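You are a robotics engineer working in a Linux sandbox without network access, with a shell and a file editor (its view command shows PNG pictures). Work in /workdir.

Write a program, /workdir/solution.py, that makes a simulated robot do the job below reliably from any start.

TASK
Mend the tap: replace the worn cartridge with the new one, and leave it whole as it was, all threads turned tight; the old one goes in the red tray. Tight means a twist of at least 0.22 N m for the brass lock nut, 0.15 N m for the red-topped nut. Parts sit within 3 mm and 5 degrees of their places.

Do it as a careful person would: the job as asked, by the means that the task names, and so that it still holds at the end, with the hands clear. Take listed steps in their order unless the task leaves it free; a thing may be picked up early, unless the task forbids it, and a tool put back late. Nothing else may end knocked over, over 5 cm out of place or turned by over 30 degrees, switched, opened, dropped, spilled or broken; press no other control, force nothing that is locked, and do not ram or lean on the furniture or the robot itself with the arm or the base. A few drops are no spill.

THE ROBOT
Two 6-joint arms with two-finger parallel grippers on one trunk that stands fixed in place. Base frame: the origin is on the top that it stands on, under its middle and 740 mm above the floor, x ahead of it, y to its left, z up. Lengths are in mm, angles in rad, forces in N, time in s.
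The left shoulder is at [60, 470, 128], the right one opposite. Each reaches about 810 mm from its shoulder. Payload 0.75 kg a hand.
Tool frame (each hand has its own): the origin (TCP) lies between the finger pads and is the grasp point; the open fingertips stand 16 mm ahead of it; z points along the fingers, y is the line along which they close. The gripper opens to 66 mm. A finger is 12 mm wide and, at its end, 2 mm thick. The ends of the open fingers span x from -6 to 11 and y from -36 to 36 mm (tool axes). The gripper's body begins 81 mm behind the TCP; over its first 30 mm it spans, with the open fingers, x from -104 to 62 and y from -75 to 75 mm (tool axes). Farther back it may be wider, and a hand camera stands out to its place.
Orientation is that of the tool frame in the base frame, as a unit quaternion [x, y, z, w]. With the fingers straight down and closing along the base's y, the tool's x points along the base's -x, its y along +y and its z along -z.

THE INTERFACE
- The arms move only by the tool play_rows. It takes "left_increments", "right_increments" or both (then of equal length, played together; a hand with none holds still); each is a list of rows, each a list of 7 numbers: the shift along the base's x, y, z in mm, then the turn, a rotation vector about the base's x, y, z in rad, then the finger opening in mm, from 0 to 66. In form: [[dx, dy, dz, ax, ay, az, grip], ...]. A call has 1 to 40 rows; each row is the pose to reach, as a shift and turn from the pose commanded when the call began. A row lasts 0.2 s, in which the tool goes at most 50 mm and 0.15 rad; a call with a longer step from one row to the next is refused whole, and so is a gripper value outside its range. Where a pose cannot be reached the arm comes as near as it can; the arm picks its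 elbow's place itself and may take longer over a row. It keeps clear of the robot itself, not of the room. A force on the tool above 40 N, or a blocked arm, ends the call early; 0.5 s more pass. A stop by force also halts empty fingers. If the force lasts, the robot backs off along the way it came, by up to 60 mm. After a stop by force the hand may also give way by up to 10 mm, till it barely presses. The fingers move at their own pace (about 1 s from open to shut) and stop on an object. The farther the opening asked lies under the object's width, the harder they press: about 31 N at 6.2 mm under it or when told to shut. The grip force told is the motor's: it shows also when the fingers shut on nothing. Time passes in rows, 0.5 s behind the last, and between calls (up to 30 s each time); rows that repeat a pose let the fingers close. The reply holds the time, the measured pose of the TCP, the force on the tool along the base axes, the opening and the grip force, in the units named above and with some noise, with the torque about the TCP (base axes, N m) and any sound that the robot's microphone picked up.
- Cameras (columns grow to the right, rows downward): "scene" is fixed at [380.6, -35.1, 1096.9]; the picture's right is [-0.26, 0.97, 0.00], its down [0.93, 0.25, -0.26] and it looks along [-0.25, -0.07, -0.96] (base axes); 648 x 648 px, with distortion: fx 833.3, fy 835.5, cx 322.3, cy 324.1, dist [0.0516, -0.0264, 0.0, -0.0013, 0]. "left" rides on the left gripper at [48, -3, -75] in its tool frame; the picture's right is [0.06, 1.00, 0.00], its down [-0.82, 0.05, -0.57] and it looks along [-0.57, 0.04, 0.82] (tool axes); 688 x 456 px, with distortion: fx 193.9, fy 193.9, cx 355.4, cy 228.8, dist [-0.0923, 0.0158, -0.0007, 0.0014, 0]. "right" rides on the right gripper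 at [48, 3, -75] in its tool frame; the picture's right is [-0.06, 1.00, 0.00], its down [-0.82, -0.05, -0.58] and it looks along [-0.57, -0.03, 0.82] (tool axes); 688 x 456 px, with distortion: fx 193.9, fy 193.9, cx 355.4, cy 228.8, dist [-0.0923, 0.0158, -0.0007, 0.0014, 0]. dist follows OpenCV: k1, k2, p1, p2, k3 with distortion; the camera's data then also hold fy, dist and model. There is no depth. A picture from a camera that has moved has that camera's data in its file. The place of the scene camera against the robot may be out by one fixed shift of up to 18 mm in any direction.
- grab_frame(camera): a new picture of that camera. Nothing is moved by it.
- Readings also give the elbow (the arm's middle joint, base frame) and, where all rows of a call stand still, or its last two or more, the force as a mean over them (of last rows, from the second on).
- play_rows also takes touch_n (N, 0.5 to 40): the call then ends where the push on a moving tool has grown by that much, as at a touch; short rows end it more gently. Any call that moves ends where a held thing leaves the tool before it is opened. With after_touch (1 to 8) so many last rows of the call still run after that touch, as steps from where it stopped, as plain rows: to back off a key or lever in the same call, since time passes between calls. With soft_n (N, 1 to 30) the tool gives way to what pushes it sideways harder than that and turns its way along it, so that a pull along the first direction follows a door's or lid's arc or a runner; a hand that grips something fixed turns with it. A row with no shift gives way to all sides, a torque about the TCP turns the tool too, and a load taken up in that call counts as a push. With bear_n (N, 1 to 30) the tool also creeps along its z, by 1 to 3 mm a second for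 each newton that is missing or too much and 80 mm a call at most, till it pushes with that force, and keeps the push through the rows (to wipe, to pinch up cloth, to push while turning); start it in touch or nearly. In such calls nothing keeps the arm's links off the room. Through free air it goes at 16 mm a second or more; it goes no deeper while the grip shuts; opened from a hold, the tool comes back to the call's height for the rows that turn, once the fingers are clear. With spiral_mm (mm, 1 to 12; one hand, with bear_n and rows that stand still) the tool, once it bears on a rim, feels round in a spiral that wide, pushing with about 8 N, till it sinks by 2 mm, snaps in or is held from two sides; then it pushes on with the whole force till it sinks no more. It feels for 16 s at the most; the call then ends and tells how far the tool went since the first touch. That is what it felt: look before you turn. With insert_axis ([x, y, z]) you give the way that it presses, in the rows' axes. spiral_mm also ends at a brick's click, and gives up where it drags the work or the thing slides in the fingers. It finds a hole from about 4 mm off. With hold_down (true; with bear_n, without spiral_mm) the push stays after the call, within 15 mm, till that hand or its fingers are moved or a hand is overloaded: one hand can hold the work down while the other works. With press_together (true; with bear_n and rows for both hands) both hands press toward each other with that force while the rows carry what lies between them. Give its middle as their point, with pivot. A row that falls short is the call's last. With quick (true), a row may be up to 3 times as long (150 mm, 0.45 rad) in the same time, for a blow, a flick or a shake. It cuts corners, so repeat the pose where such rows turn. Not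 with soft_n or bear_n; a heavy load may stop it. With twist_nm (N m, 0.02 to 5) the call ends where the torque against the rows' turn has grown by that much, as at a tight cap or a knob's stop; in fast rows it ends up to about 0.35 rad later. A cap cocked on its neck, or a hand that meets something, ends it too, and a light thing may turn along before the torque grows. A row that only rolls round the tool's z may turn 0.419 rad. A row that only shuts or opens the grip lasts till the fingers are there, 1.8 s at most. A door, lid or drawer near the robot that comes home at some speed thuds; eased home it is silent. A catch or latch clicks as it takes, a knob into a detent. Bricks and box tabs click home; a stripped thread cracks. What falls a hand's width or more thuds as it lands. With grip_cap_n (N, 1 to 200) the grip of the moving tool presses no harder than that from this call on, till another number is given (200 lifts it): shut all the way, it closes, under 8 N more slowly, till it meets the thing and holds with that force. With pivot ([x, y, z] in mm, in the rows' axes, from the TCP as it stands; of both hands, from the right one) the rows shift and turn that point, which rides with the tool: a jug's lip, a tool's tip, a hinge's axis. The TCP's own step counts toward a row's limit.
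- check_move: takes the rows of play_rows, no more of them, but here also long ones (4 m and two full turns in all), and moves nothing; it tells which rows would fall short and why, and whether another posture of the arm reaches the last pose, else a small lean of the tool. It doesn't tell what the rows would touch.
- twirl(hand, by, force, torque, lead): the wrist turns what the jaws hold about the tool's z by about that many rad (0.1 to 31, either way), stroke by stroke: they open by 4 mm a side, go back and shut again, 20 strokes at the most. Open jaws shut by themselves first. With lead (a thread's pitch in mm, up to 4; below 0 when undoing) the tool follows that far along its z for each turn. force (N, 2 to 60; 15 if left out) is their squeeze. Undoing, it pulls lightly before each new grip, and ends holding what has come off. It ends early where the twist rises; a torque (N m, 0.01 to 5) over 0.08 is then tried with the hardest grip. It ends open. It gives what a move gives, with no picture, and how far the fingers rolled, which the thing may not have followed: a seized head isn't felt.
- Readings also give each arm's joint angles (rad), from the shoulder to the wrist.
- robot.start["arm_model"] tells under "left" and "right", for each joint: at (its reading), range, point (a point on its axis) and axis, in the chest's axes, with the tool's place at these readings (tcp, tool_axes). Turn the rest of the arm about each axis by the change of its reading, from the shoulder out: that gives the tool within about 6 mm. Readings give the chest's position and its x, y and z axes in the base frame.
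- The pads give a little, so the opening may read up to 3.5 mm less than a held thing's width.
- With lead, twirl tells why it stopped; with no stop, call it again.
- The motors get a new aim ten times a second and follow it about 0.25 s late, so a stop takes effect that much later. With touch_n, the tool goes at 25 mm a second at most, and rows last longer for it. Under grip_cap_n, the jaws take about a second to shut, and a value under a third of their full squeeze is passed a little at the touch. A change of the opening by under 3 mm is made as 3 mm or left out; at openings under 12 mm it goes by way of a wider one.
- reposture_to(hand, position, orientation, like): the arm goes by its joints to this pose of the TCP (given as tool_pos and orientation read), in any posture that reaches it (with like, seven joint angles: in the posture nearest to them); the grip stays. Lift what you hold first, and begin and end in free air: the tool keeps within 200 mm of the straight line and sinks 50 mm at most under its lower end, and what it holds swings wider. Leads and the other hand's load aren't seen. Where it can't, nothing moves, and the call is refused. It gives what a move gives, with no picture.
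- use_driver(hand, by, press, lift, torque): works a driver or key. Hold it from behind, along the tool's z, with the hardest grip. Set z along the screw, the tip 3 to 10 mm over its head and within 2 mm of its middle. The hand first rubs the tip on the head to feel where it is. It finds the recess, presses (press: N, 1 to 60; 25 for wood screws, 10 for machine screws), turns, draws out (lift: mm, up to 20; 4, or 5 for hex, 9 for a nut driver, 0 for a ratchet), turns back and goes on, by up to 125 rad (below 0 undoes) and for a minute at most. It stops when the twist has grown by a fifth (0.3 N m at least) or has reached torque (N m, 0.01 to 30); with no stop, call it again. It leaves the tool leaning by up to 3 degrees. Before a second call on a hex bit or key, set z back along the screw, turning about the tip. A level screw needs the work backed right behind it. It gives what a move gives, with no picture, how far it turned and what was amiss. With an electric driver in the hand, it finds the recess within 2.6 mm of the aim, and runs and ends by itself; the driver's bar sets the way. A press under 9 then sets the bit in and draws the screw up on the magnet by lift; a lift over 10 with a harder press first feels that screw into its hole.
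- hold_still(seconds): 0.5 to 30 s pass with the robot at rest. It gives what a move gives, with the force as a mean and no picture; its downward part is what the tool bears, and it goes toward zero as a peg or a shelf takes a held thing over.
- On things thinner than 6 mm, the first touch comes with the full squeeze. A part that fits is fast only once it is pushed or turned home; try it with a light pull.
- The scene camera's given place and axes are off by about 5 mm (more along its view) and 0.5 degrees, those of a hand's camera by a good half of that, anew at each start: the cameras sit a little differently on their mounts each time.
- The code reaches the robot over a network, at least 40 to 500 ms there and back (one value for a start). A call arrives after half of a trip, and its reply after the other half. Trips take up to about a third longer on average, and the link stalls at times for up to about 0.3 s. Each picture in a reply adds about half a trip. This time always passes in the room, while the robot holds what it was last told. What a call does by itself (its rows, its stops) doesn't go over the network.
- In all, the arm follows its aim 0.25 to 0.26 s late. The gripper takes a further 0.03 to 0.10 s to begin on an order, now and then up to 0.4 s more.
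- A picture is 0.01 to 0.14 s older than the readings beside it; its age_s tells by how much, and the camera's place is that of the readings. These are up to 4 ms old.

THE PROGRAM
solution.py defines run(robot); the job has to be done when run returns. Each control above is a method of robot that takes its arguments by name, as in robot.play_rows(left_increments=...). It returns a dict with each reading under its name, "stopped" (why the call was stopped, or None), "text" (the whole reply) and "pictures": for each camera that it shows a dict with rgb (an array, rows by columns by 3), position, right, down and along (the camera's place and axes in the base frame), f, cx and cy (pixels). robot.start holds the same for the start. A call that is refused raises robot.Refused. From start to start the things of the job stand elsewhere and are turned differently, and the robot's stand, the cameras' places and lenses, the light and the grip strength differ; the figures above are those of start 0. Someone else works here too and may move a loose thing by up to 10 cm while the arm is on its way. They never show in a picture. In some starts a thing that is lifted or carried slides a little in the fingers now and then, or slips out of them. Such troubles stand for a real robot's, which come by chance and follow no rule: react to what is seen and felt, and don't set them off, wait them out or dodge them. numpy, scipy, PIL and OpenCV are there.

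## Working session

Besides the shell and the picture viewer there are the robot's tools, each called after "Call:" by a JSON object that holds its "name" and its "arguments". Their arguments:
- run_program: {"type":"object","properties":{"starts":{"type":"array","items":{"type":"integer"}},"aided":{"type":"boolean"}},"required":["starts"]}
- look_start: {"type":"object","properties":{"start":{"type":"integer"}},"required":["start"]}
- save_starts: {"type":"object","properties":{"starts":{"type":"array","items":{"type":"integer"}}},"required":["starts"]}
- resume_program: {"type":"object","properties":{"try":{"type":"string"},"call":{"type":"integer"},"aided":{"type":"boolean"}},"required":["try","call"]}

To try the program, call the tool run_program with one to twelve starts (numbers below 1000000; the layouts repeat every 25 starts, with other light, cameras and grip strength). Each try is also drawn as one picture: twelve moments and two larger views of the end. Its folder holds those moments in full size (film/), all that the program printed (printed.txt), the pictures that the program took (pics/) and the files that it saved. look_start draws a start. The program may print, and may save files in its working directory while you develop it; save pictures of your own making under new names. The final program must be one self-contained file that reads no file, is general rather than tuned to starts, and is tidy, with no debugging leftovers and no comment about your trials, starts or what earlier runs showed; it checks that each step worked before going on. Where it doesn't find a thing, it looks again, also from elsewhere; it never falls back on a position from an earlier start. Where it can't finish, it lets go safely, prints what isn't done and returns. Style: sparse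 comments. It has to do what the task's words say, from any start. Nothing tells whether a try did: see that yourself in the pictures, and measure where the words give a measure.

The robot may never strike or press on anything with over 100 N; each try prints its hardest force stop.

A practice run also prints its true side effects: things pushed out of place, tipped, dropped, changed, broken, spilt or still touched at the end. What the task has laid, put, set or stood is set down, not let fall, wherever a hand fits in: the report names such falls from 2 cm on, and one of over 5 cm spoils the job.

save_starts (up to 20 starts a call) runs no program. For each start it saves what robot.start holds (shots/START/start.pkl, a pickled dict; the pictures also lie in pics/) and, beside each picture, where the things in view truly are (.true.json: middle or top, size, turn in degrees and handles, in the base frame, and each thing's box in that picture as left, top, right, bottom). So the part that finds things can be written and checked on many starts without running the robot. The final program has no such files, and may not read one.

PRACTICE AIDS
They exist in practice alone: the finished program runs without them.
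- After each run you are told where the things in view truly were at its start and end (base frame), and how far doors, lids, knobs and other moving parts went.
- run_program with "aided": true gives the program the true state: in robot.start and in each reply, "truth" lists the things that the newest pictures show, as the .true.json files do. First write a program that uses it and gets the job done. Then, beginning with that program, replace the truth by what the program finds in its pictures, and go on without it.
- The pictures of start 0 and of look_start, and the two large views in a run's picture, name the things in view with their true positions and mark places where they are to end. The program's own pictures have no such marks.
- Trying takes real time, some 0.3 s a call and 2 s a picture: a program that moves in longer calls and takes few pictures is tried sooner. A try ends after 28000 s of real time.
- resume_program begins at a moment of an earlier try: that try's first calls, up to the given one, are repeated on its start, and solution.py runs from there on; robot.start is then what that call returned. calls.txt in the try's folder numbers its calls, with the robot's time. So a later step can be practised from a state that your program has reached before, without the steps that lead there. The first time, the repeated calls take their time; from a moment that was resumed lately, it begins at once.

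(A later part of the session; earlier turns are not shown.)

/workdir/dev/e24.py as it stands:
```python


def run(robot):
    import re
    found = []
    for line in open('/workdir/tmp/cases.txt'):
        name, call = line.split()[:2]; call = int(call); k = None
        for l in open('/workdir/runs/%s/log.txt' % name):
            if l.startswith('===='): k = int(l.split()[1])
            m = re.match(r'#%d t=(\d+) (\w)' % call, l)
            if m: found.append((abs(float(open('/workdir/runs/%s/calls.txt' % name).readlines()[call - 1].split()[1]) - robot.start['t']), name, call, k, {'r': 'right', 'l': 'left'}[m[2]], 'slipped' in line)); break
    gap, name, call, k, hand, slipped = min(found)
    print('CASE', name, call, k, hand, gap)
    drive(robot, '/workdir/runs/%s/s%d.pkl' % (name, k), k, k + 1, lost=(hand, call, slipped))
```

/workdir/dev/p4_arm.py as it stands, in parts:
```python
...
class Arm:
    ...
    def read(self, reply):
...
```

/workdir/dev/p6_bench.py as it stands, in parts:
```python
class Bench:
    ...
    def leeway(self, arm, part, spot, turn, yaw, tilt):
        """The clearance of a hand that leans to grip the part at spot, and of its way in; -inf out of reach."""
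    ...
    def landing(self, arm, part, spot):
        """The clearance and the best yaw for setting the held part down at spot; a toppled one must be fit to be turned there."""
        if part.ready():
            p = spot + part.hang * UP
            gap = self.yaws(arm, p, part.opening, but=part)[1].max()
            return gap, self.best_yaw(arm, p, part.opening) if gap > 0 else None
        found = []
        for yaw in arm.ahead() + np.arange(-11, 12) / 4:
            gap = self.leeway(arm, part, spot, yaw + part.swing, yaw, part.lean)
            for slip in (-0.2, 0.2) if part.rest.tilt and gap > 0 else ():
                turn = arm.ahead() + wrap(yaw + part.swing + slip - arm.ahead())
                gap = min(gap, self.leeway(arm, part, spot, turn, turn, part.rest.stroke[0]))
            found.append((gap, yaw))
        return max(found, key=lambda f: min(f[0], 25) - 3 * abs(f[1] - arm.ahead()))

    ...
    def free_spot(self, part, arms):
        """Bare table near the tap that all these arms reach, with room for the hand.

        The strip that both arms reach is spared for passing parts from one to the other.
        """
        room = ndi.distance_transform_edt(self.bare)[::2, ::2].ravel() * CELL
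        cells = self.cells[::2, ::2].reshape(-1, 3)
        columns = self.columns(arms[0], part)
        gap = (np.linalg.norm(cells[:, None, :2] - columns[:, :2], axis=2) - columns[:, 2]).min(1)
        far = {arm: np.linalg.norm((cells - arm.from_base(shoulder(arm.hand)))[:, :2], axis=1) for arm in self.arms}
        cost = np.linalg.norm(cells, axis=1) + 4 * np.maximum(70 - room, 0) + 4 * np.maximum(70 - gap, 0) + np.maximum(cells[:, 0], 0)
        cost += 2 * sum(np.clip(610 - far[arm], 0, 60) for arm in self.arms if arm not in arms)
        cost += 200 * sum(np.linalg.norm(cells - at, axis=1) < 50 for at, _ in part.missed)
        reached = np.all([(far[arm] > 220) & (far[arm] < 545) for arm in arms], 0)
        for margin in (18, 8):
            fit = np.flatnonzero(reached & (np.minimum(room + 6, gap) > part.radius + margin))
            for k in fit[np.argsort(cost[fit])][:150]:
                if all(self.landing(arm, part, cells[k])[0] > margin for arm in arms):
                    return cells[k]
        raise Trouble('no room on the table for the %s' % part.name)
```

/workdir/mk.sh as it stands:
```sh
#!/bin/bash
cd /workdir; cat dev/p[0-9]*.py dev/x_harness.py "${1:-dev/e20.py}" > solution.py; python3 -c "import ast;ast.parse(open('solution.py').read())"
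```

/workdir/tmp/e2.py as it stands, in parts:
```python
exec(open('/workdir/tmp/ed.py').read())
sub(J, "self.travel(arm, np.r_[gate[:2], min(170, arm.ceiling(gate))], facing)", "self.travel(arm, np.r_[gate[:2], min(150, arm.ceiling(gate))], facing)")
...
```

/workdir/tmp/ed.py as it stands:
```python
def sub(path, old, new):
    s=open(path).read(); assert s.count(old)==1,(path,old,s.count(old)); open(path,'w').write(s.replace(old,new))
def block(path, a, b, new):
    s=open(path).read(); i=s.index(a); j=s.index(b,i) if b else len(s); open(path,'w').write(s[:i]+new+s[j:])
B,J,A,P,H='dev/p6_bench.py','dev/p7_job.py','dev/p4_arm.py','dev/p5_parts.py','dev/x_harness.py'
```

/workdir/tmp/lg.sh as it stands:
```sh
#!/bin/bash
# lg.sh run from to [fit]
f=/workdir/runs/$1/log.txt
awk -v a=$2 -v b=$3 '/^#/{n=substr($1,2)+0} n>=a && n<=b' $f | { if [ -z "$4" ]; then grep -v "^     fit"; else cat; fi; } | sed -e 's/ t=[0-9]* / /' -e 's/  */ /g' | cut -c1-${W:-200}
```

```bash
cd /workdir; python3 - <<'E'
exec(open('/workdir/tmp/ed.py').read())
sub(B,'gap = min(gap, self.leeway(arm, part, spot, turn, turn, part.rest.stroke[0]))','gap = min(gap, max(self.leeway(arm, part, spot, turn, turn, part.rest.stroke[0]), 6))')
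sub(B,'for margin in (18, 8):','for margin in (18, 8, 4):')
sub(B,'a toppled one must be fit to be turned there','a toppled one had best be fit to be turned there')
E
./mk.sh dev/e24.py; grep -n "had best" dev/p6_bench.py | awk '{print length($0)}'
```

```text
137
```

Call:
{"name": "resume_program", "arguments": {"try": "037_start220", "call": 117, "aided": true}}

```text
start 220: the program ran to its end; ended at 317 s after 64 calls; force stops 0; side effects: none; picture: runs/048_start220/film.png
truly, at the start (base frame, mm): new cartridge middle [196.0, -89.0, 44.0], turned -78.0 degrees; cross handle middle [115.0, 50.0, 138.0], turned 90.0 degrees; gold dome cover middle [115.0, 50.0, 99.0], turned 90.0 degrees; scrap tray top [123.0, 288.0, 4.0], turned 106.0 degrees; red tray middle [123.0, 288.0, 15.0], turned 106.0 degrees
truly, at the end (base frame, mm): new cartridge middle [196.0, -89.0, 44.0], turned -78.0 degrees; cross handle middle [-76.0, 143.0, 14.0], turned 169.0 degrees; brass lock nut middle [115.0, 50.0, 95.0], turned 90.0 degrees; gold dome cover middle [115.0, 50.0, 99.0], turned 90.0 degrees; worn cartridge middle [115.0, 50.0, 120.0], turned 90.0 degrees; scrap tray top [120.0, 294.0, 4.0], turned 107.0 degrees; tap leaflet middle [-218.0, 40.0, 133.0], turned 100.0 degrees; red tray middle [120.0, 294.0, 15.0], turned 107.0 degrees
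CASE 037_start220 117 1 left 0.0
lost
1 strip cross handle     from call 118  t=317 real=107 at=[-191.1   94.5   -0. ] axis=[0. 0.]
end at call 181
```

```bash
cd /workdir; mkdir -p bak/dev_0845; cp dev/*.py bak/dev_0845/; ./mk.sh
```

```text
(no output)
```

Call:
{"name": "run_program", "arguments": {"starts": [300,301,302,303,304,305,306,307,308,309,310,311]}}

```text
start 300: the program ran to its end; ended at 867 s after 537 calls; force stops 0; side effects: none; picture: runs/049_start300/film.png
truly, at the start (base frame, mm): new cartridge middle [116.0, -299.0, 44.0], turned 72.0 degrees; cross handle middle [115.0, -50.0, 138.0], turned 90.0 degrees; gold dome cover middle [115.0, -50.0, 99.0], turned 90.0 degrees; red-topped nut top [-135.0, -50.0, 0.0], turned 90.0 degrees; scrap tray top [112.0, 124.0, 4.0], turned 96.0 degrees
truly, at the end (base frame, mm): cross handle middle [115.0, -50.0, 138.0], turned 90.0 degrees; gold dome cover middle [115.0, -50.0, 99.0], turned 89.0 degrees; red-topped nut top [-135.0, -50.0, 0.0], turned 90.0 degrees; worn cartridge middle [109.0, 124.0, 48.0], turned 90.0 degrees; scrap tray top [112.0, 124.0, 4.0], turned 96.0 degrees; red tray middle [112.0, 124.0, 15.0], turned 96.0 degrees
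right [107.84 -46.83   0.43] [ 0.4 -0.  -0.5 -0.2  2.   0.3 -1.4] [ 2.1  0.1 -1.4] n 16 rms 0.77
left [112.94 -50.81   1.16] [-0.3  0.  -0.1 -0.2  0.9  0.2  4.5] [0.3 1.3 1.1] n 16 rms 0.72
main right tray [102. 128.   4.] new [ 111. -296.    0.]
0 strip red-topped nut   from call  41  t=184 real=167 at=[-101.9 -108.8   -0.1] axis=[-0.1 -0.1]
1 strip cross handle     from call 102  t=226 real=201 at=[  -0.4 -160.4    0. ] axis=[ 0.5 -0.1]
  #138 comes_loose<take_off<fetch  ['heard: pop']
2 strip dome cover       from call 128  t=266 real=238 at=[-181.7  -81.    -0.2] axis=[-0.1  0.4]
3 strip lock nut         from call 155  t=378 real=330 at=[-100.9 -187.7   -0.2] axis=[ 0.7 -0. ]
4 scrap worn cartridge   from call 219  t=428 real=364 at=[ -6.3 173.3   4. ] axis=[-0.5 -0.1]
5 fit new cartridge      from call 251  t=473 real=399 at=[-0.6  0.2 76.4] axis=[0. 0.]
the fingers did not close on the lock nut
6 fit lock nut           from call 280  t=640 real=543 at=[-0.1  0.  81. ] axis=[ 0.7 -0. ]
  #426 bear<press_home<fit  ['heard: snap']
7 fit dome cover         from call 386  t=698 real=592 at=[-0.4 -0.1 79.9] axis=[-0.1  0.4]
8 fit cross handle       from call 429  t=738 real=631 at=[ -0.2  -0.3 123.6] axis=[ 0.5 -0.1]
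9 fit red-topped nut     from call 456  t=856 real=775 at=[ -0.3   0.2 153. ] axis=[-0.1 -0.1]
end at call 532

start 301: the program ran to its end; ended at 856 s after 559 calls; force stops 0; side effects: none; picture: runs/049_start301/film.png
truly, at the start (base frame, mm): new cartridge middle [146.0, -302.0, 44.0], turned -72.0 degrees; cross handle middle [115.0, 0.0, 138.0], turned 90.0 degrees; gold dome cover middle [115.0, 0.0, 99.0], turned 90.0 degrees; red-topped nut top [-135.0, 0.0, 0.0], turned 90.0 degrees; worn cartridge middle [115.0, 0.0, 120.0], turned 90.0 degrees; scrap tray top [173.0, 219.0, 4.0], turned 87.0 degrees; red tray middle [173.0, 219.0, 15.0], turned 87.0 degrees
truly, at the end (base frame, mm): cross handle middle [115.0, 0.0, 138.0], turned 89.0 degrees; gold dome cover middle [115.0, 0.0, 99.0], turned 90.0 degrees; red-topped nut top [-135.0, 0.0, 0.0], turned 90.0 degrees; worn cartridge middle [174.0, 219.0, 48.0], turned 90.0 degrees; scrap tray top [173.0, 219.0, 4.0], turned 87.0 degrees; red tray middle [173.0, 219.0, 15.0], turned 87.0 degrees
right [101.33   3.47   0.31] [ 0.7 -0.  -0.1 -0.7  2.9  2.1 -3.1] [ 1.  -1.4  0. ] n 16 rms 0.69
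left [119.53   2.19  -2.13] [ 0.5  0.   0.4  0.  -1.9  0.4  0.7] [ 2.4 -1.3 -1.6] n 16 rms 0.71
main right tray [159. 224.   4.] new [ 136. -297.    0.]
0 strip red-topped nut   from call  41  t=183 real=173 at=[ -42.5 -150.2   -0.1] axis=[-0.4  0.2]
1 strip cross handle     from call 101  t=220 real=210 at=[-131.2 -140.3   -0.1] axis=[ 0.6 -0.1]
  #138 comes_loose<take_off<fetch  ['heard: pop']
2 strip dome cover       from call 127  t=259 real=246 at=[  39.6 -150.8    0.1] axis=[-0.3  0.3]
3 strip lock nut         from call 154  t=399 real=369 at=[ -21.9 -230.    -0.2] axis=[0.2 0.5]
4 scrap worn cartridge   from call 242  t=444 real=403 at=[ 58.  219.5   4. ] axis=[-1.1  0.2]
5 fit new cartridge      from call 271  t=487 real=436 at=[-1.6 -0.2 78.4] axis=[0. 0.]
6 fit lock nut           from call 300  t=650 real=591 at=[ 0.1  0.4 80.7] axis=[0.2 0.5]
  #450 bear<press_home<fit  ['heard: snap']
7 fit dome cover         from call 414  t=700 real=637 at=[-0.6  0.2 79.8] axis=[-0.3  0.3]
8 fit cross handle       from call 453  t=737 real=675 at=[ -0.4  -0.3 124.2] axis=[ 0.6 -0.1]
9 fit red-topped nut     from call 481  t=845 real=807 at=[ -0.3   0.  152.8] axis=[-0.4  0.2]
end at call 554

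start 302: the program ran to its end; ended at 1001 s after 554 calls; force stops 0; side effects: none; picture: runs/049_start302/film.png
truly, at the start (base frame, mm): new cartridge middle [174.0, -120.0, 44.0], turned -117.0 degrees; cross handle middle [115.0, 0.0, 138.0], turned 90.0 degrees; gold dome cover middle [115.0, 0.0, 99.0], turned 90.0 degrees; red-topped nut top [-135.0, 0.0, 0.0], turned 90.0 degrees; scrap tray top [123.0, 220.0, 4.0], turned 74.0 degrees; red tray middle [123.0, 220.0, 15.0], turned 74.0 degrees
truly, at the end (base frame, mm): cross handle middle [115.0, 0.0, 138.0], turned 90.0 degrees; gold dome cover middle [115.0, 0.0, 99.0], turned 90.0 degrees; red-topped nut top [-135.0, 0.0, 0.0], turned 90.0 degrees; worn cartridge middle [123.0, 220.0, 48.0], turned 119.0 degrees; scrap tray top [123.0, 220.0, 4.0], turned 74.0 degrees; red tray middle [123.0, 220.0, 15.0], turned 74.0 degrees
right [110.77   2.5   -0.29] [ 0.8 -0.  -0.2 -0.1  3.  -0.5 -0.8] [ 2.5 -1.1  2.3] n 16 rms 0.65
left [120.29   3.39  -3.06] [ 0.5  0.   0.6  0.4 -2.2 -0.1 -0. ] [-0.1  3.5 -0.6] n 16 rms 0.75
main right tray [115. 223.   4.] new [ 170. -112.   -0.]
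0 strip red-topped nut   from call  41  t=214 real=185 at=[ -39.7 -148.9   -0.1] axis=[-0.  -0.1]
1 strip cross handle     from call 104  t=258 real=220 at=[-119.6 -139.2   -0. ] axis=[ 0.4 -0.2]
  #140 comes_loose<take_off<fetch  ['heard: pop']
2 strip dome cover       from call 129  t=300 real=255 at=[  -0.5 -220.3   -0.1] axis=[-0.4 -0.1]
3 strip lock nut         from call 153  t=451 real=370 at=[-100.2 -240.4   -0.2] axis=[-0.1 -0. ]
4 scrap worn cartridge   from call 230  t=503 real=410 at=[  6.3 219.8   4. ] axis=[-1.3  0.1]
5 fit new cartridge      from call 259  t=560 real=453 at=[-0.2 -0.5 75.4] axis=[0. 0.]
6 fit lock nut           from call 292  t=738 real=607 at=[-0.1 -0.7 80.4] axis=[-0.1 -0. ]
  #434 bear<press_home<fit  ['heard: snap']
7 fit dome cover         from call 396  t=803 real=661 at=[-0.8 -0.2 80.6] axis=[-0.4 -0.1]
8 fit cross handle       from call 437  t=849 real=705 at=[ -0.5  -0.3 124.3] axis=[ 0.4 -0.2]
9 fit red-topped nut     from call 466  t=988 real=853 at=[ -0.3   0.  152.9] axis=[-0.  -0.1]
end at call 549

start 303: the program ran to its end; ended at 873 s after 523 calls; force stops 0; side effects: none; picture: runs/049_start303/film.png
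truly, at the start (base frame, mm): new cartridge middle [140.0, -160.0, 44.0], turned 46.0 degrees; cross handle middle [115.0, 0.0, 138.0], turned 90.0 degrees; gold dome cover middle [115.0, 0.0, 99.0], turned 90.0 degrees; scrap tray top [28.0, 193.0, 4.0], turned 109.0 degrees; red tray middle [28.0, 193.0, 15.0], turned 109.0 degrees
truly, at the end (base frame, mm): cross handle middle [115.0, 0.0, 138.0], turned 90.0 degrees; gold dome cover middle [115.0, 0.0, 99.0], turned 90.0 degrees; red-topped nut top [-135.0, 0.0, 0.0], turned 90.0 degrees; worn cartridge middle [22.0, 194.0, 48.0], turned 74.0 degrees; scrap tray top [28.0, 193.0, 4.0], turned 109.0 degrees; red tray middle [28.0, 193.0, 15.0], turned 109.0 degrees
right [129.68  -2.44  -2.14] [-0.6  0.   0.4  0.4 -2.3 -2.9 -0.8] [ 1.9 -0.3 -0.9] n 16 rms 0.85
left [114.6   -2.66   1.23] [ 0.6 -0.   0.4 -1.8  0.3  1.3 -4.1] [-0.2 -2.6 -0.5] n 14 rms 0.51
main right tray [ 44. 193.   2.] new [ 153. -164.   -2.]
0 strip red-topped nut   from call  41  t=188 real=162 at=[ -67.8 -140.1   -0. ] axis=[-0.4 -0.2]
1 strip cross handle     from call  97  t=232 real=200 at=[-150.  -128.6    0. ] axis=[-0.3  0. ]
  #136 comes_loose<take_off<fetch  ['heard: pop']
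2 strip dome cover       from call 125  t=270 real=231 at=[ -38.7 -217.4   -0. ] axis=[-1.4 -0.1]
3 strip lock nut         from call 149  t=399 real=334 at=[ 100.7 -119.4   -0.2] axis=[-1.  -0.2]
4 scrap worn cartridge   from call 222  t=450 real=371 at=[-91.2 194.    4.1] axis=[ 0.1 -0.6]
5 fit new cartridge      from call 252  t=497 real=406 at=[-0.4  0.7 76.4] axis=[0. 0.]
6 fit lock nut           from call 281  t=629 real=519 at=[-0.6  0.2 81.3] axis=[-1.  -0.2]
  #399 bear<press_home<fit  ['heard: snap']
7 fit dome cover         from call 364  t=685 real=570 at=[-1.1 -0.1 80.8] axis=[-1.4 -0.1]
8 fit cross handle       from call 402  t=730 real=613 at=[ -0.2   0.6 123.6] axis=[-0.3  0. ]
9 fit red-topped nut     from call 434  t=862 real=771 at=[ -0.5   0.1 153. ] axis=[-0.4 -0.2]
end at call 518

start 304: the program ran to its end; ended at 904 s after 583 calls; force stops 0; side effects: none; picture: runs/049_start304/film.png
truly, at the start (base frame, mm): new cartridge middle [49.0, -169.0, 44.0], turned 154.0 degrees; cross handle middle [115.0, 0.0, 138.0], turned 90.0 degrees; gold dome cover middle [115.0, 0.0, 99.0], turned 90.0 degrees; red-topped nut top [-135.0, 0.0, 0.0], turned 90.0 degrees; scrap tray top [129.0, 179.0, 4.0], turned 72.0 degrees; red tray middle [129.0, 179.0, 15.0], turned 72.0 degrees
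truly, at the end (base frame, mm): cross handle middle [115.0, -1.0, 138.0], turned 90.0 degrees; brass lock nut middle [115.0, 0.0, 95.0], turned -110.0 degrees; gold dome cover middle [115.0, 0.0, 99.0], turned 102.0 degrees; red-topped nut top [-135.0, 0.0, 0.0], turned 90.0 degrees; worn cartridge middle [133.0, 180.0, 48.0], turned 119.0 degrees; scrap tray top [129.0, 179.0, 4.0], turned 72.0 degrees; red tray middle [129.0, 179.0, 15.0], turned 72.0 degrees
right [108.46   2.29  -0.85] [ 0.7 -0.  -0.1 -0.1  2.6 -0.2  1.2] [ 1.   1.8 -5.5] n 16 rms 0.66
left [120.64   1.62  -2.13] [ 0.1  0.   0.2  0.  -0.7 -0.8  0.1] [-0.4  0.7  0.1] n 16 rms 0.57
main right tray [121. 182.   3.] new [  44. -168.   -1.]
0 strip red-topped nut   from call  41  t=193 real=177 at=[  20.1 -159.8   -0.1] axis=[-0.1 -0.3]
1 strip cross handle     from call 105  t=232 real=213 at=[-152.3 -137.7   -0. ] axis=[0.2 0.1]
  #143 comes_loose<take_off<fetch  ['heard: pop']
2 strip dome cover       from call 132  t=268 real=245 at=[  -1.1 -244.2   -0.1] axis=[-0.7  0.1]
3 strip lock nut         from call 156  t=406 real=359 at=[  90.3 -119.8   -0.2] axis=[-0.   0.2]
4 scrap worn cartridge   from call 246  t=458 real=402 at=[ 16.9 180.2   4. ] axis=[-1.1  0.1]
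5 fit new cartridge      from call 279  t=502 real=437 at=[-0.1 -0.5 75.8] axis=[0. 0.]
  #317 move<travel<put_on stopped in row 5 (right hand): the held thing left the tool; the commanded pose is now the measured one 
the lock nut slipped in the fingers
6 fit lock nut           from call 308  t=682 real=599 at=[-0.   0.1 80.1] axis=[-0.   0.2]
  #466 bear<press_home<fit  ['heard: snap']
7 fit dome cover         from call 430  t=736 real=650 at=[-0.8  0.1 81.5] axis=[-0.7  0.1]
8 fit cross handle       from call 469  t=778 real=689 at=[ -0.   -1.1 124.1] axis=[0.2 0.1]
9 fit red-topped nut     from call 500  t=893 real=829 at=[  0.2  -0.2 152.6] axis=[-0.1 -0.3]
end at call 578

start 305: the program ran to its end; ended at 806 s after 528 calls; force stops 1, the hardest at 40 N; side effects: none; picture: runs/049_start305/film.png
truly, at the start (base frame, mm): new cartridge middle [188.0, -200.0, 44.0], turned 58.0 degrees; cross handle middle [115.0, -100.0, 138.0], turned 90.0 degrees; gold dome cover middle [115.0, -100.0, 99.0], turned 90.0 degrees; red-topped nut top [-135.0, -100.0, 0.0], turned 90.0 degrees; scrap tray top [175.0, 149.0, 4.0], turned 55.0 degrees
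truly, at the end (base frame, mm): cross handle middle [116.0, -100.0, 138.0], turned 90.0 degrees; gold dome cover middle [115.0, -100.0, 99.0], turned 118.0 degrees; red-topped nut top [-135.0, -100.0, 0.0], turned 90.0 degrees; worn cartridge middle [170.0, 150.0, 48.0], turned 90.0 degrees; scrap tray top [175.0, 148.0, 4.0], turned 55.0 degrees; red tray middle [175.0, 148.0, 15.0], turned 55.0 degrees
right [ 122.05 -100.11   -2.61] [ 0.3  0.   0.1  0.   0.4 -1.8  2.6] [ 1.  -0.9 -5.3] n 16 rms 0.73
left [ 106.61 -108.33    2.28] [-1.3 -0.  -0.6 -0.6  5.5 -2.2  0.6] [-2.5 -1.2  6. ] n 13 rms 0.70
main right tray [181. 150.   1.] new [ 197. -203.   -3.]
0 strip red-topped nut   from call  36  t=161 real=155 at=[-129.1  -30.    -0. ] axis=[-0.1 -0.2]
1 strip cross handle     from call  94  t=196 real=187 at=[ -99.4 -109.5   -0. ] axis=[0.3 0.1]
  #129 comes_loose<take_off<fetch  ['heard: pop']
  #132 move<travel<approach stopped in row 10 (right hand): the force on the tool passed its limit at 40 N (the readings are from after the stop); the commanded pose is now the measured one ['heard: thud']
the dome cover slipped in the fingers
the right arm fell short of its aim
2 strip dome cover       from call 117  t=235 real=218 at=[  18.2 -141.8   -0.1] axis=[-0.6 -0.2]
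3 strip lock nut         from call 143  t=350 real=316 at=[-210.7  -17.9   -0.1] axis=[-0.  -0.4]
4 scrap worn cartridge   from call 215  t=434 real=381 at=[ 56.2 248.2   4. ] axis=[ 0.1 -0.1]
5 fit new cartridge      from call 272  t=476 real=414 at=[ 0.2  0.6 76. ] axis=[0. 0.]
6 fit lock nut           from call 301  t=598 real=523 at=[-0.2  0.2 80.3] axis=[-0.  -0.4]
  #416 bear<press_home<fit  ['heard: snap']
7 fit dome cover         from call 383  t=644 real=566 at=[-0.3  0.1 79.6] axis=[-0.6 -0.2]
8 fit cross handle       from call 419  t=680 real=600 at=[  0.7   0.6 123.8] axis=[0.3 0.1]
9 fit red-topped nut     from call 447  t=796 real=741 at=[  0.2  -0.2 151.6] axis=[-0.1 -0.2]
end at call 523

start 306: the program ran to its end; ended at 776 s after 506 calls; force stops 0; side effects: none; picture: runs/049_start306/film.png
truly, at the start (base frame, mm): new cartridge middle [247.0, -120.0, 44.0], turned -100.0 degrees; cross handle middle [115.0, 50.0, 138.0], turned 90.0 degrees; gold dome cover middle [115.0, 50.0, 99.0], turned 90.0 degrees; scrap tray top [154.0, 295.0, 4.0], turned 98.0 degrees; red tray middle [154.0, 295.0, 15.0], turned 98.0 degrees
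truly, at the end (base frame, mm): cross handle middle [115.0, 50.0, 138.0], turned 89.0 degrees; gold dome cover middle [115.0, 50.0, 99.0], turned 90.0 degrees; worn cartridge middle [153.0, 297.0, 48.0], turned 55.0 degrees; scrap tray top [154.0, 295.0, 4.0], turned 98.0 degrees; red tray middle [154.0, 295.0, 15.0], turned 98.0 degrees
right [119.63  51.65  -0.63] [ 0.1 -0.   0.2 -0.6  0.2 -0.9 -0.8] [ 2.1 -0.3  0.1] n 13 rms 0.60
left [116.77  51.34  -2.73] [ 1.   0.  -0.2  0.7 -2.5  0.8  3.9] [ 0.7  0.1 -2.2] n 16 rms 0.69
main left tray [152. 297.   1.] new [ 251. -117.   -3.]
0 strip red-topped nut   from call  38  t=175 real=164 at=[-102.2  107.3   -0.1] axis=[-0.2  0.5]
1 strip cross handle     from call 103  t=212 real=197 at=[-100.9  188.7   -0. ] axis=[0.2 0.3]
  #138 comes_loose<take_off<fetch  ['heard: pop']
2 strip dome cover       from call 128  t=249 real=229 at=[110.4 100.   -0. ] axis=[-0.4  0.3]
3 strip lock nut         from call 154  t=360 real=320 at=[-199.9  208.3   -0.2] axis=[-0.1  0.4]
4 scrap worn cartridge   from call 221  t=398 real=350 at=[ 38.3 246.8   4. ] axis=[-0.6  0.4]
5 fit new cartridge      from call 248  t=442 real=383 at=[-1.5  0.1 78.8] axis=[0. 0.]
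6 fit lock nut           from call 278  t=569 real=496 at=[-0.2  0.2 80.3] axis=[-0.1  0.4]
  #395 bear<press_home<fit  ['heard: snap']
7 fit dome cover         from call 360  t=621 real=539 at=[-0.6  0.2 80.4] axis=[-0.4  0.3]
8 fit cross handle       from call 398  t=656 real=572 at=[  0.1   0.2 123.7] axis=[0.2 0.3]
9 fit red-topped nut     from call 425  t=766 real=683 at=[  0.3   0.2 152.2] axis=[-0.2  0.5]
end at call 501

start 307: the program ran to its end; ended at 840 s after 516 calls; force stops 0; side effects: none; picture: runs/049_start307/film.png
truly, at the start (base frame, mm): new cartridge middle [19.0, -153.0, 44.0], turned -122.0 degrees; cross handle middle [115.0, -100.0, 138.0], turned 90.0 degrees; gold dome cover middle [115.0, -100.0, 99.0], turned 90.0 degrees; red-topped nut top [-135.0, -100.0, 0.0], turned 90.0 degrees; scrap tray top [183.0, 135.0, 4.0], turned 122.0 degrees
truly, at the end (base frame, mm): cross handle middle [115.0, -100.0, 138.0], turned 91.0 degrees; gold dome cover middle [115.0, -100.0, 99.0], turned 89.0 degrees; red-topped nut top [-135.0, -100.0, 0.0], turned 90.0 degrees; worn cartridge middle [183.0, 134.0, 48.0], turned 86.0 degrees; scrap tray top [183.0, 135.0, 4.0], turned 122.0 degrees; red tray middle [183.0, 135.0, 15.0], turned 122.0 degrees
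right [ 120.49 -102.46   -3.68] [-0.1  0.   0.2  0.5 -0.8 -1.6  2.7] [-0.3 -0.9  1. ] n 16 rms 0.73
left [ 122.13 -100.27    0.23] [ 0.4  0.  -0.1  0.1 -0.4 -1.8 -1. ] [ 4.3 -0.3 -0.6] n 13 rms 0.77
main right tray [191. 132.   0.] new [  24. -157.   -4.]
0 strip red-topped nut   from call  37  t=175 real=166 at=[ -61.8 -138.8   -0.1] axis=[-0.1 -0.4]
1 strip cross handle     from call  96  t=212 real=202 at=[  19.6 -160.5   -0.1] axis=[ 0.5 -0.4]
  #129 comes_loose<take_off<fetch  ['heard: pop']
2 strip dome cover       from call 119  t=249 real=233 at=[-149.9 -119.6   -0. ] axis=[-0.8 -0.7]
3 strip lock nut         from call 144  t=364 real=333 at=[-170.   -28.5   -0.1] axis=[-0.2 -1. ]
4 scrap worn cartridge   from call 208  t=449 real=403 at=[ 68.2 233.5   4. ] axis=[-0.3 -0.8]
5 fit new cartridge      from call 263  t=495 real=439 at=[ 0.1  0.4 75.8] axis=[0. 0.]
6 fit lock nut           from call 292  t=625 real=564 at=[-0.1 -0.2 80.6] axis=[-0.2 -1. ]
  #406 bear<press_home<fit  ['heard: snap']
7 fit dome cover         from call 373  t=674 real=610 at=[-0.5 -0.4 79.4] axis=[-0.8 -0.7]
8 fit cross handle       from call 409  t=713 real=649 at=[  0.3   0.5 124.3] axis=[ 0.5 -0.4]
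9 fit red-topped nut     from call 437  t=830 real=797 at=[ -0.3  -0.4 152.9] axis=[-0.1 -0.4]
end at call 511

start 308: the program ran to its end; ended at 798 s after 530 calls; force stops 0; side effects: none; picture: runs/049_start308/film.png
truly, at the start (base frame, mm): new cartridge middle [189.0, -209.0, 44.0], turned -102.0 degrees; cross handle middle [115.0, -100.0, 138.0], turned 90.0 degrees; gold dome cover middle [115.0, -100.0, 99.0], turned 90.0 degrees; red-topped nut top [-135.0, -100.0, 0.0], turned 90.0 degrees; scrap tray top [119.0, 135.0, 4.0], turned 75.0 degrees
truly, at the end (base frame, mm): cross handle middle [115.0, -100.0, 138.0], turned 90.0 degrees; gold dome cover middle [115.0, -100.0, 99.0], turned 89.0 degrees; red-topped nut top [-135.0, -100.0, 0.0], turned 90.0 degrees; worn cartridge middle [117.0, 137.0, 48.0], turned 118.0 degrees; scrap tray top [119.0, 135.0, 4.0], turned 75.0 degrees; red tray middle [119.0, 135.0, 15.0], turned 75.0 degrees
right [ 113.8  -101.6    -1.22] [-0.4 -0.   0.1 -0.1 -0.7  0.8 -5.3] [ 0.8 -1.   1.5] n 16 rms 0.53
left [ 115.46 -101.      2.88] [-0.7  0.  -0.8 -0.3  2.4 -2.1  3.2] [-1.4 -1.2  2. ] n 13 rms 0.72
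main right tray [120. 133.   3.] new [ 188. -216.   -1.]
0 strip red-topped nut   from call  36  t=161 real=142 at=[-129.8  -40.7   -0.1] axis=[-0.1 -0.4]
1 strip cross handle     from call  96  t=196 real=175 at=[ -90.6 -120.7   -0. ] axis=[ 0.4 -0. ]
  #130 comes_loose<take_off<fetch  ['heard: pop']
2 strip dome cover       from call 120  t=228 real=202 at=[  -0.  -150.9   -0. ] axis=[-0.6  0. ]
3 strip lock nut         from call 142  t=341 real=297 at=[-211.3  -19.3   -0.2] axis=[-0.4 -0.2]
4 scrap worn cartridge   from call 212  t=426 real=363 at=[  2.  235.7   4. ] axis=[ 0.  -0.1]
5 fit new cartridge      from call 271  t=466 real=394 at=[-0.3 -0.4 76.1] axis=[0. 0.]
6 fit lock nut           from call 299  t=589 real=503 at=[-0.   0.1 80.6] axis=[-0.4 -0.2]
  #419 bear<press_home<fit  ['heard: snap']
7 fit dome cover         from call 382  t=640 real=548 at=[-0.7 -0.1 80.4] axis=[-0.6  0. ]
8 fit cross handle       from call 422  t=677 real=583 at=[  0.4  -0.1 123.8] axis=[ 0.4 -0. ]
9 fit red-topped nut     from call 449  t=788 real=691 at=[ -0.7  -0.  153.6] axis=[-0.1 -0.4]
end at call 525

start 309: the program ran to its end; ended at 997 s after 584 calls; force stops 0; side effects: none; picture: runs/049_start309/film.png
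truly, at the start (base frame, mm): new cartridge middle [175.0, -191.0, 44.0], turned 30.0 degrees; cross handle middle [115.0, 0.0, 138.0], turned 90.0 degrees; gold dome cover middle [115.0, 0.0, 99.0], turned 90.0 degrees; red-topped nut top [-135.0, 0.0, 0.0], turned 90.0 degrees; scrap tray top [145.0, 185.0, 4.0], turned 77.0 degrees; red tray middle [145.0, 185.0, 15.0], turned 77.0 degrees
truly, at the end (base frame, mm): cross handle middle [116.0, 0.0, 138.0], turned 90.0 degrees; brass lock nut middle [115.0, 0.0, 95.0], turned -167.0 degrees; gold dome cover middle [115.0, 0.0, 99.0], turned 90.0 degrees; red-topped nut top [-135.0, 0.0, 0.0], turned 90.0 degrees; worn cartridge middle [144.0, 184.0, 48.0], turned 119.0 degrees; scrap tray top [145.0, 184.0, 4.0], turned 77.0 degrees; red tray middle [145.0, 184.0, 15.0], turned 77.0 degrees
right [122.32  -0.15   0.84] [-0.1 -0.   0.2 -0.6 -0.2 -0.9 -3.1] [0.9 0.9 0.6] n 16 rms 0.55
left [124.85   1.67  -3.03] [ 0.4  0.   0.1  0.6 -1.6 -2.5 -0.4] [ 3.4 -1.9  0.7] n 16 rms 0.70
main right tray [153. 185.   5.] new [ 182. -192.    1.]
0 strip red-topped nut   from call  41  t=200 real=179 at=[ -58.1 -139.3   -0.1] axis=[ 0.2 -0. ]
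1 strip cross handle     from call 101  t=241 real=218 at=[-139.4 -139.4   -0. ] axis=[0.7 0. ]
  #138 comes_loose<take_off<fetch  ['heard: pop']
2 strip dome cover       from call 128  t=278 real=252 at=[ -30.  -219.9   -0.1] axis=[-0.3  0.1]
3 strip lock nut         from call 151  t=404 real=361 at=[ 102.8 -110.5   -0.2] axis=[0.1 0.3]
4 scrap worn cartridge   from call 221  t=456 real=402 at=[ 27.3 184.6   4. ] axis=[0.2 0.3]
  #265 move<travel<put_on stopped in row 6 (right hand): the held thing left the tool; the commanded pose is now the measured one 
the new cartridge slipped in the fingers
  #319 move<travel<put_on stopped in row 5 (right hand): the held thing left the tool; the commanded pose is now the measured one 
the new cartridge slipped in the fingers
5 fit new cartridge      from call 252  t=638 real=542 at=[ 0.5  0.  76.7] axis=[0. 0.]
6 fit lock nut           from call 356  t=770 real=671 at=[-0.   0.1 81.6] axis=[0.1 0.3]
  #474 bear<press_home<fit  ['heard: snap']
7 fit dome cover         from call 438  t=826 real=721 at=[-0.6 -0.  80.9] axis=[-0.3  0.1]
8 fit cross handle       from call 477  t=868 real=760 at=[  1.3  -0.  123.6] axis=[0.7 0. ]
9 fit red-topped nut     from call 506  t=985 real=896 at=[  0.2   0.  152.5] axis=[ 0.2 -0. ]
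end at call 579

start 310: the program ran to its end; ended at 765 s after 508 calls; force stops 0; side effects: none; picture: runs/049_start310/film.png
truly, at the start (base frame, mm): new cartridge middle [149.0, -196.0, 44.0], turned 1.0 degrees; cross handle middle [115.0, -50.0, 138.0], turned 90.0 degrees; gold dome cover middle [115.0, -50.0, 99.0], turned 90.0 degrees; red-topped nut top [-135.0, -50.0, 0.0], turned 90.0 degrees; scrap tray top [177.0, 144.0, 4.0], turned 106.0 degrees
truly, at the end (base frame, mm): cross handle middle [115.0, -50.0, 138.0], turned 90.0 degrees; gold dome cover middle [115.0, -50.0, 99.0], turned 90.0 degrees; red-topped nut top [-135.0, -50.0, 0.0], turned 90.0 degrees; worn cartridge middle [178.0, 145.0, 48.0], turned 61.0 degrees; scrap tray top [177.0, 144.0, 4.0], turned 106.0 degrees; red tray middle [177.0, 144.0, 15.0], turned 106.0 degrees
right [108.5  -47.2    2.43] [ 0.1 -0.  -0.  -1.6  1.4  1.6 -2.3] [-2.4 -0.4 -0.8] n 16 rms 0.71
left [131.96 -49.9   -1.68] [ 0.7  0.   0.4 -0.3 -1.7 -2.4  2.7] [0.3 0.1 0.2] n 13 rms 0.73
main right tray [168. 148.   6.] new [ 143. -194.    2.]
0 strip red-topped nut   from call  38  t=164 real=151 at=[-101.6 -110.9   -0.1] axis=[0.3 0.1]
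1 strip cross handle     from call  97  t=196 real=179 at=[ -51.4 -183.2   -0. ] axis=[0.8 0.2]
  #132 comes_loose<take_off<fetch  ['heard: pop']
2 strip dome cover       from call 119  t=237 real=216 at=[-181.6  -82.5   -0.2] axis=[0.5 1. ]
3 strip lock nut         from call 149  t=352 real=311 at=[-151.1 -182.2   -0.2] axis=[0.7 1.1]
4 scrap worn cartridge   from call 218  t=397 real=345 at=[ 61.8 195.7   4.1] axis=[-0.3  0.3]
5 fit new cartridge      from call 248  t=438 real=376 at=[-0.4  0.2 75.6] axis=[0. 0.]
6 fit lock nut           from call 277  t=559 real=487 at=[ 0.1  0.2 81.4] axis=[0.7 1.1]
  #398 bear<press_home<fit  ['heard: snap']
7 fit dome cover         from call 360  t=613 real=533 at=[-0.2  0.3 78.9] axis=[0.5 1. ]
8 fit cross handle       from call 401  t=647 real=570 at=[ -0.1  -0.3 123.6] axis=[0.8 0.2]
9 fit red-topped nut     from call 428  t=755 real=699 at=[  0.3   0.2 152. ] axis=[0.3 0.1]
end at call 503

start 311: the program ran to its end; ended at 872 s after 576 calls; force stops 0; side effects: none; picture: runs/049_start311/film.png
truly, at the start (base frame, mm): new cartridge middle [99.0, -284.0, 44.0], turned 157.0 degrees; cross handle middle [115.0, 0.0, 138.0], turned 90.0 degrees; gold dome cover middle [115.0, 0.0, 99.0], turned 90.0 degrees; red-topped nut top [-135.0, 0.0, 0.0], turned 90.0 degrees; scrap tray top [118.0, 247.0, 4.0], turned 93.0 degrees; red tray middle [118.0, 247.0, 15.0], turned 93.0 degrees
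truly, at the end (base frame, mm): cross handle middle [116.0, 1.0, 138.0], turned 91.0 degrees; gold dome cover middle [115.0, 0.0, 99.0], turned 94.0 degrees; red-topped nut top [-135.0, 0.0, 0.0], turned 90.0 degrees; worn cartridge middle [113.0, 247.0, 48.0], turned 90.0 degrees; scrap tray top [118.0, 247.0, 4.0], turned 93.0 degrees; red tray middle [118.0, 247.0, 15.0], turned 93.0 degrees
right [111.1    3.26  -1.49] [ 0.7 -0.  -0.2 -0.   2.4 -0.6 -0.7] [ 1.4 -1.8 -1.1] n 16 rms 0.73
left [111.61  -1.48   0.62] [-0.3 -0.  -0.1 -0.9  1.5  0.4  1.2] [ 2.2 -0.  -2.4] n 16 rms 0.71
main right tray [111. 253.   3.] new [  98. -281.   -2.]
0 strip red-topped nut   from call  41  t=188 real=173 at=[ -60.1 -139.    -0.1] axis=[-0.2  0.1]
1 strip cross handle     from call 101  t=222 real=203 at=[  18.  -159.3   -0.1] axis=[ 0.6 -0.4]
  #135 comes_loose<take_off<fetch  ['heard: pop']
2 strip dome cover       from call 124  t=261 real=241 at=[-139.4 -129.8    0. ] axis=[-0.4 -0.1]
3 strip lock nut         from call 152  t=407 real=358 at=[ -80.8 -218.    -0.2] axis=[0. 0.]
4 scrap worn cartridge   from call 249  t=454 real=397 at=[ -1.3 246.3   4.1] axis=[-0. -0.]
5 fit new cartridge      from call 279  t=494 real=428 at=[ 0.1  0.4 77. ] axis=[0. 0.]
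6 fit lock nut           from call 307  t=662 real=575 at=[-0.3  0.1 82.1] axis=[0. 0.]
  #465 bear<press_home<fit  ['heard: snap']
7 fit dome cover         from call 423  t=720 real=623 at=[-0.6 -0.  80.7] axis=[-0.4 -0.1]
8 fit cross handle       from call 468  t=755 real=658 at=[  0.5   0.6 124.3] axis=[ 0.6 -0.4]
9 fit red-topped nut     from call 496  t=861 real=783 at=[ -0.   -0.1 152.7] axis=[-0.2  0.1]
end at call 571
```

```bash
cd /workdir; grep -h "tight" runs/049_start3*/log.txt | cut -c1-150; W=175 tmp/lg.sh 049_start305 127 143; grep -n "grip<.*open=" runs/049_start300/log.txt | awk '{for(i=1;i<=NF;i++) if($i ~ /^open=/) printf "%s %s; ", $1, $i}' | cut -c1-1500
```

```text
   tight lock nut turned 19.54 idle 0.17 [ 0.    0.   -0.05 -0.02  0.14  0.22  0.35  0.41  0.52]
   tight red-topped nut turned 19.52 idle 0.14 [-0.03  0.02  0.    0.06  0.07  0.17  0.21  0.28  0.31]
   tight lock nut turned 19.17 idle 0.14 [-0.01 -0.02  0.02 -0.03 -0.03  0.02  0.1   0.41  0.47]
   tight red-topped nut turned 19.56 idle 0.15 [-0.02  0.04  0.03  0.04  0.19  0.15  0.12  0.31  0.31]
   tight lock nut turned 19.34 idle 0.13 [ 0.05 -0.02 -0.02  0.15  0.22  0.13  0.31  0.4   0.5 ]
   tight red-topped nut turned 19.39 idle 0.14 [ 0.    0.01 -0.01  0.04  0.06  0.14  0.19  0.3   0.27]
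   tight lock nut turned 19.12 idle 0.17 [-0.01  0.02  0.03 -0.02  0.01  0.05  0.15  0.36  0.5 ]
   tight red-topped nut turned 19.48 idle 0.14 [-0.02 -0.02  0.04  0.01  0.06 -0.02  0.15  0.22  0.27]
   tight lock nut turned 19.14 idle 0.15 [-0.03 -0.04 -0.01 -0.01  0.07  0.24  0.36  0.48  0.52]
   tight red-topped nut turned 19.37 idle 0.13 [ 0.01  0.02 -0.02 -0.05  0.05  0.15  0.23  0.19  0.29]
   tight lock nut turned 19.48 idle 0.17 [ 0.03  0.06 -0.06  0.06  0.19  0.24  0.35  0.38  0.45]
   tight red-topped nut turned 19.49 idle 0.15 [ 0.01  0.   -0.02 -0.05  0.    0.07  0.14  0.27  0.22]
   tight lock nut turned 19.42 idle 0.15 [0.03 0.02 0.01 0.04 0.08 0.18 0.2  0.45 0.51]
   tight red-topped nut turned 19.44 idle 0.12 [-0.05  0.   -0.02 -0.03  0.08  0.14  0.15  0.23  0.25]
   tight lock nut turned 19.48 idle 0.15 [-0.01 -0.03  0.   -0.02  0.09  0.2   0.34  0.38  0.43]
   tight red-topped nut turned 19.49 idle 0.13 [-0.04  0.    0.01 -0.01  0.05  0.13  0.12  0.3   0.29]
   tight lock nut turned 19.40 idle 0.17 [ 0.02 -0.04  0.04  0.18  0.21  0.11  0.28  0.37  0.44]
   tight red-topped nut turned 19.57 idle 0.16 [-0.02  0.05  0.02  0.02  0.    0.14  0.21  0.22  0.31]
   tight lock nut turned 19.26 idle 0.17 [ 0.02 -0.02  0.02  0.02  0.06  0.2   0.33  0.41  0.5 ]
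   tight red-topped nut turned 19.35 idle 0.14 [ 0.   -0.06 -0.03  0.    0.06  0.16  0.19  0.24  0.23]
   tight lock nut turned 19.46 idle 0.17 [0.03 0.02 0.03 0.   0.08 0.24 0.32 0.39 0.46]
   tight red-topped nut turned 19.35 idle 0.15 [ 0.02  0.02 -0.03  0.02  0.08  0.17  0.22  0.2   0.26]
   tight lock nut turned 19.19 idle 0.15 [ 0.01  0.01  0.02 -0.03 -0.03 -0.04  0.22  0.38  0.53]
   tight red-topped nut turned 19.48 idle 0.15 [-0.03  0.02 -0.05  0.03  0.1   0.14  0.12  0.27  0.34]
#127 r lower<take_off<fetch p=[ -0.4 0.1 108.9] tilt=[0.2 0.1] yaw=-0.01 open=65.9 gf=0 F=[-0.2 1.8 3.5] Mz=-0.08 dev=[-7 9 6 4 -1 -8] 
#128 r fingers<grip<take_off p=[ -0.5 -0.7 108.2] tilt=[ 0.1 -0. ] yaw=-0.01 open=55.8 gf=33 F=[-1.1 0.2 5.5] Mz=-0.13 dev=[-6 9 4 2 0 -7] 
#129 r comes_loose<take_off<fetch p=[ 0.3 -1. 116.5] tilt=[ 0.1 -0.1] yaw=-0.01 open=55.8 gf=33 F=[ 0. 2.1 -4.6] Mz=-0.08 dev=[ -4 -12 -8 1 -2 -6] ['heard: pop']
#130 r move<take_off<fetch p=[ -2.3 1.2 204.3] tilt=[ 0. -0.] yaw=-0.00 open=55.8 gf=33 F=[ 0.6 0.6 -4.9] Mz=0.07 dev=[ 0 -15 -8 2 4 5] 
#131 r move<travel<approach p=[ 8.2 -159.9 205.3] tilt=[0.1 0.3] yaw=0.09 open=55.8 gf=32 F=[0.6 6. 2.5] Mz=-0.12 dev=[ -9 -6 6 0 1 -11] 
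#132 r move<travel<approach p=[ 10.6 -161.7 52.7] tilt=[0.1 0.2] yaw=0.09 open=49.9 gf=32 F=[-4.6 -8.2 34.6] Mz=0.06 dev=[-5 55 40 -1 0 3] stopped in row 10 (right hand): the 
#133 r slack<release<recover p=[ 15.7 -146.6 69.5] tilt=[1.4 4.5] yaw=0.09 open=49.9 gf=31 F=[ 0.1 0.3 -5.7] Mz=-0.10 dev=[ 2 37 30 -5 9 9] ['stops so far: 1, the hardest at 4
#134 r fingers<release<recover p=[ 15.9 -146.4 70.3] tilt=[1.7 4.6] yaw=0.10 open=65.9 gf=0 F=[ 0.4 -0.2 -5.6] Mz=-0.09 dev=[ 0 40 30 -1 9 7] ['stops so far: 1, the hardest at
#135 r move<rise<recover p=[ 22.6 -128.1 216. ] tilt=[3.5 9.6] yaw=0.10 open=65.9 gf=0 F=[ 1.2 -0.5 -5.1] Mz=0.03 dev=[ 2 -9 21 1 17 2] ['stops so far: 1, the hardest at 40 N'
#136 r slack<release<recover p=[ 24.2 -120.6 222.2] tilt=[ 4.1 11.6] yaw=0.10 open=65.9 gf=0 F=[-2. -1.3 -4. ] Mz=-0.09 dev=[-2 -2 15 -3 22 1] ['stops so far: 1, the hardest a
#137 r fingers<release<recover p=[ 24.3 -120.5 222.4] tilt=[ 4.1 11.6] yaw=0.10 open=65.9 gf=0 F=[-1.3 -1.1 -4. ] Mz=-0.02 dev=[-1 -3 16 -3 22 1] ['stops so far: 1, the hardes
#138 r move<rise<recover p=[ 26.3 -114. 228.2] tilt=[ 4.7 13.6] yaw=0.11 open=65.9 gf=0 F=[-1. -2.3 -2.9] Mz=-0.05 dev=[-1 0 7 -1 11 0] ['stops so far: 1, the hardest at 40 N'
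#139 r move<travel<look_from p=[ 0.2 4.8 232.1] tilt=[0.7 1.5] yaw=-0.00 open=65.9 gf=0 F=[-0.6 -8.5 -4.9] Mz=0.14 dev=[ 2 7 -4 5 9 5] ['stops so far: 1, the hardest at 40 N']
#140 r move<travel<look_from p=[ 0.4 2.8 199.2] tilt=[0.4 0.7] yaw=-0.00 open=65.9 gf=0 F=[-0.7 0.8 3.3] Mz=-0.12 dev=[-6 7 14 3 -2 -6] ['stops so far: 1, the hardest at 40 N'
#141 LOOK strip dome cover look_from<recover<carry_out 
 on tap dome cover [-1.5 0.3 78.7] yaw -0.00 share 0.34 like 0.60
#142 r move<travel<look_from p=[ 27.6 -114.3 201.8] tilt=[-0.1 0.2] yaw=-0.00 open=65.9 gf=0 F=[1.2 6.9 2.3] Mz=-0.10 dev=[-1 -9 9 -1 -2 0] ['stops so far: 1, the hardest at 4
#143 LOOK strip dome cover look_from<recover<carry_out 
 see dome cover 0.84 [ 18.2 -141.8 -0.1] tilt 0.00 turn -0.00
==== 3 strip lock nut
164:#51 open=23.8; 168:#55 open=37.8; 169:#56 open=23.8; 173:#60 open=37.8; 174:#61 open=37.8; 175:#62 open=37.8; 176:#63 open=23.8; 180:#67 open=37.6; 181:#68 open=23.2; 185:#72 open=37.3; 186:#73 open=37.3; 187:#74 open=37.3; 188:#75 open=37.3; 189:#76 open=23.2; 193:#80 open=37.3; 194:#81 open=37.3; 195:#82 open=23.2; 199:#86 open=37.3; 200:#87 open=23.6; 240:#114 open=33.1; 280:#137 open=55.4; 329:#165 open=47.0; 333:#169 open=61.0; 334:#170 open=47.0; 338:#174 open=60.8; 339:#175 open=46.4; 343:#179 open=60.5; 344:#180 open=60.5; 345:#181 open=60.5; 346:#182 open=45.9; 350:#186 open=60.8; 351:#187 open=45.5; 355:#191 open=60.5; 356:#192 open=45.7; 360:#196 open=60.7; 361:#197 open=46.1; 365:#201 open=60.8; 366:#202 open=60.8; 367:#203 open=46.4; 416:#232 open=30.6; 464:#262 open=30.6; 514:#290 open=0.0; 559:#308 open=45.7; 581:#329 open=60.7; 582:#330 open=60.7; 583:#331 open=60.7; 584:#332 open=60.7; 585:#333 open=46.3; 590:#338 open=60.8; 591:#339 open=60.8; 592:#340 open=60.8; 593:#341 open=46.3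; 598:#346 open=60.8; 599:#347 open=46.4; 604:#352 open=60.8; 605:#353 open=60.8; 606:#354 open=46.3; 611:#359 open=60.7; 612:#360 open=46.3; 617:#365 open=60.8; 618:#366 open=60.8; 619:#367 open=60.8; 620:#368 open=46.6; 670:#396 open=56.0; 733:#437 open=33.3; 782:#464 open=23.2; 800:#481 open=37.3; 801:#482 open=37.3; 802:#483 open=23.2; 807:#488 open=37.3; 808:#489 open=37.3; 809:#490 open=23.6; 814:#495 open=37.3; 815:#496 open=23.2; 820:#501 open=37.3; 821:#502 open=37.3; 
```

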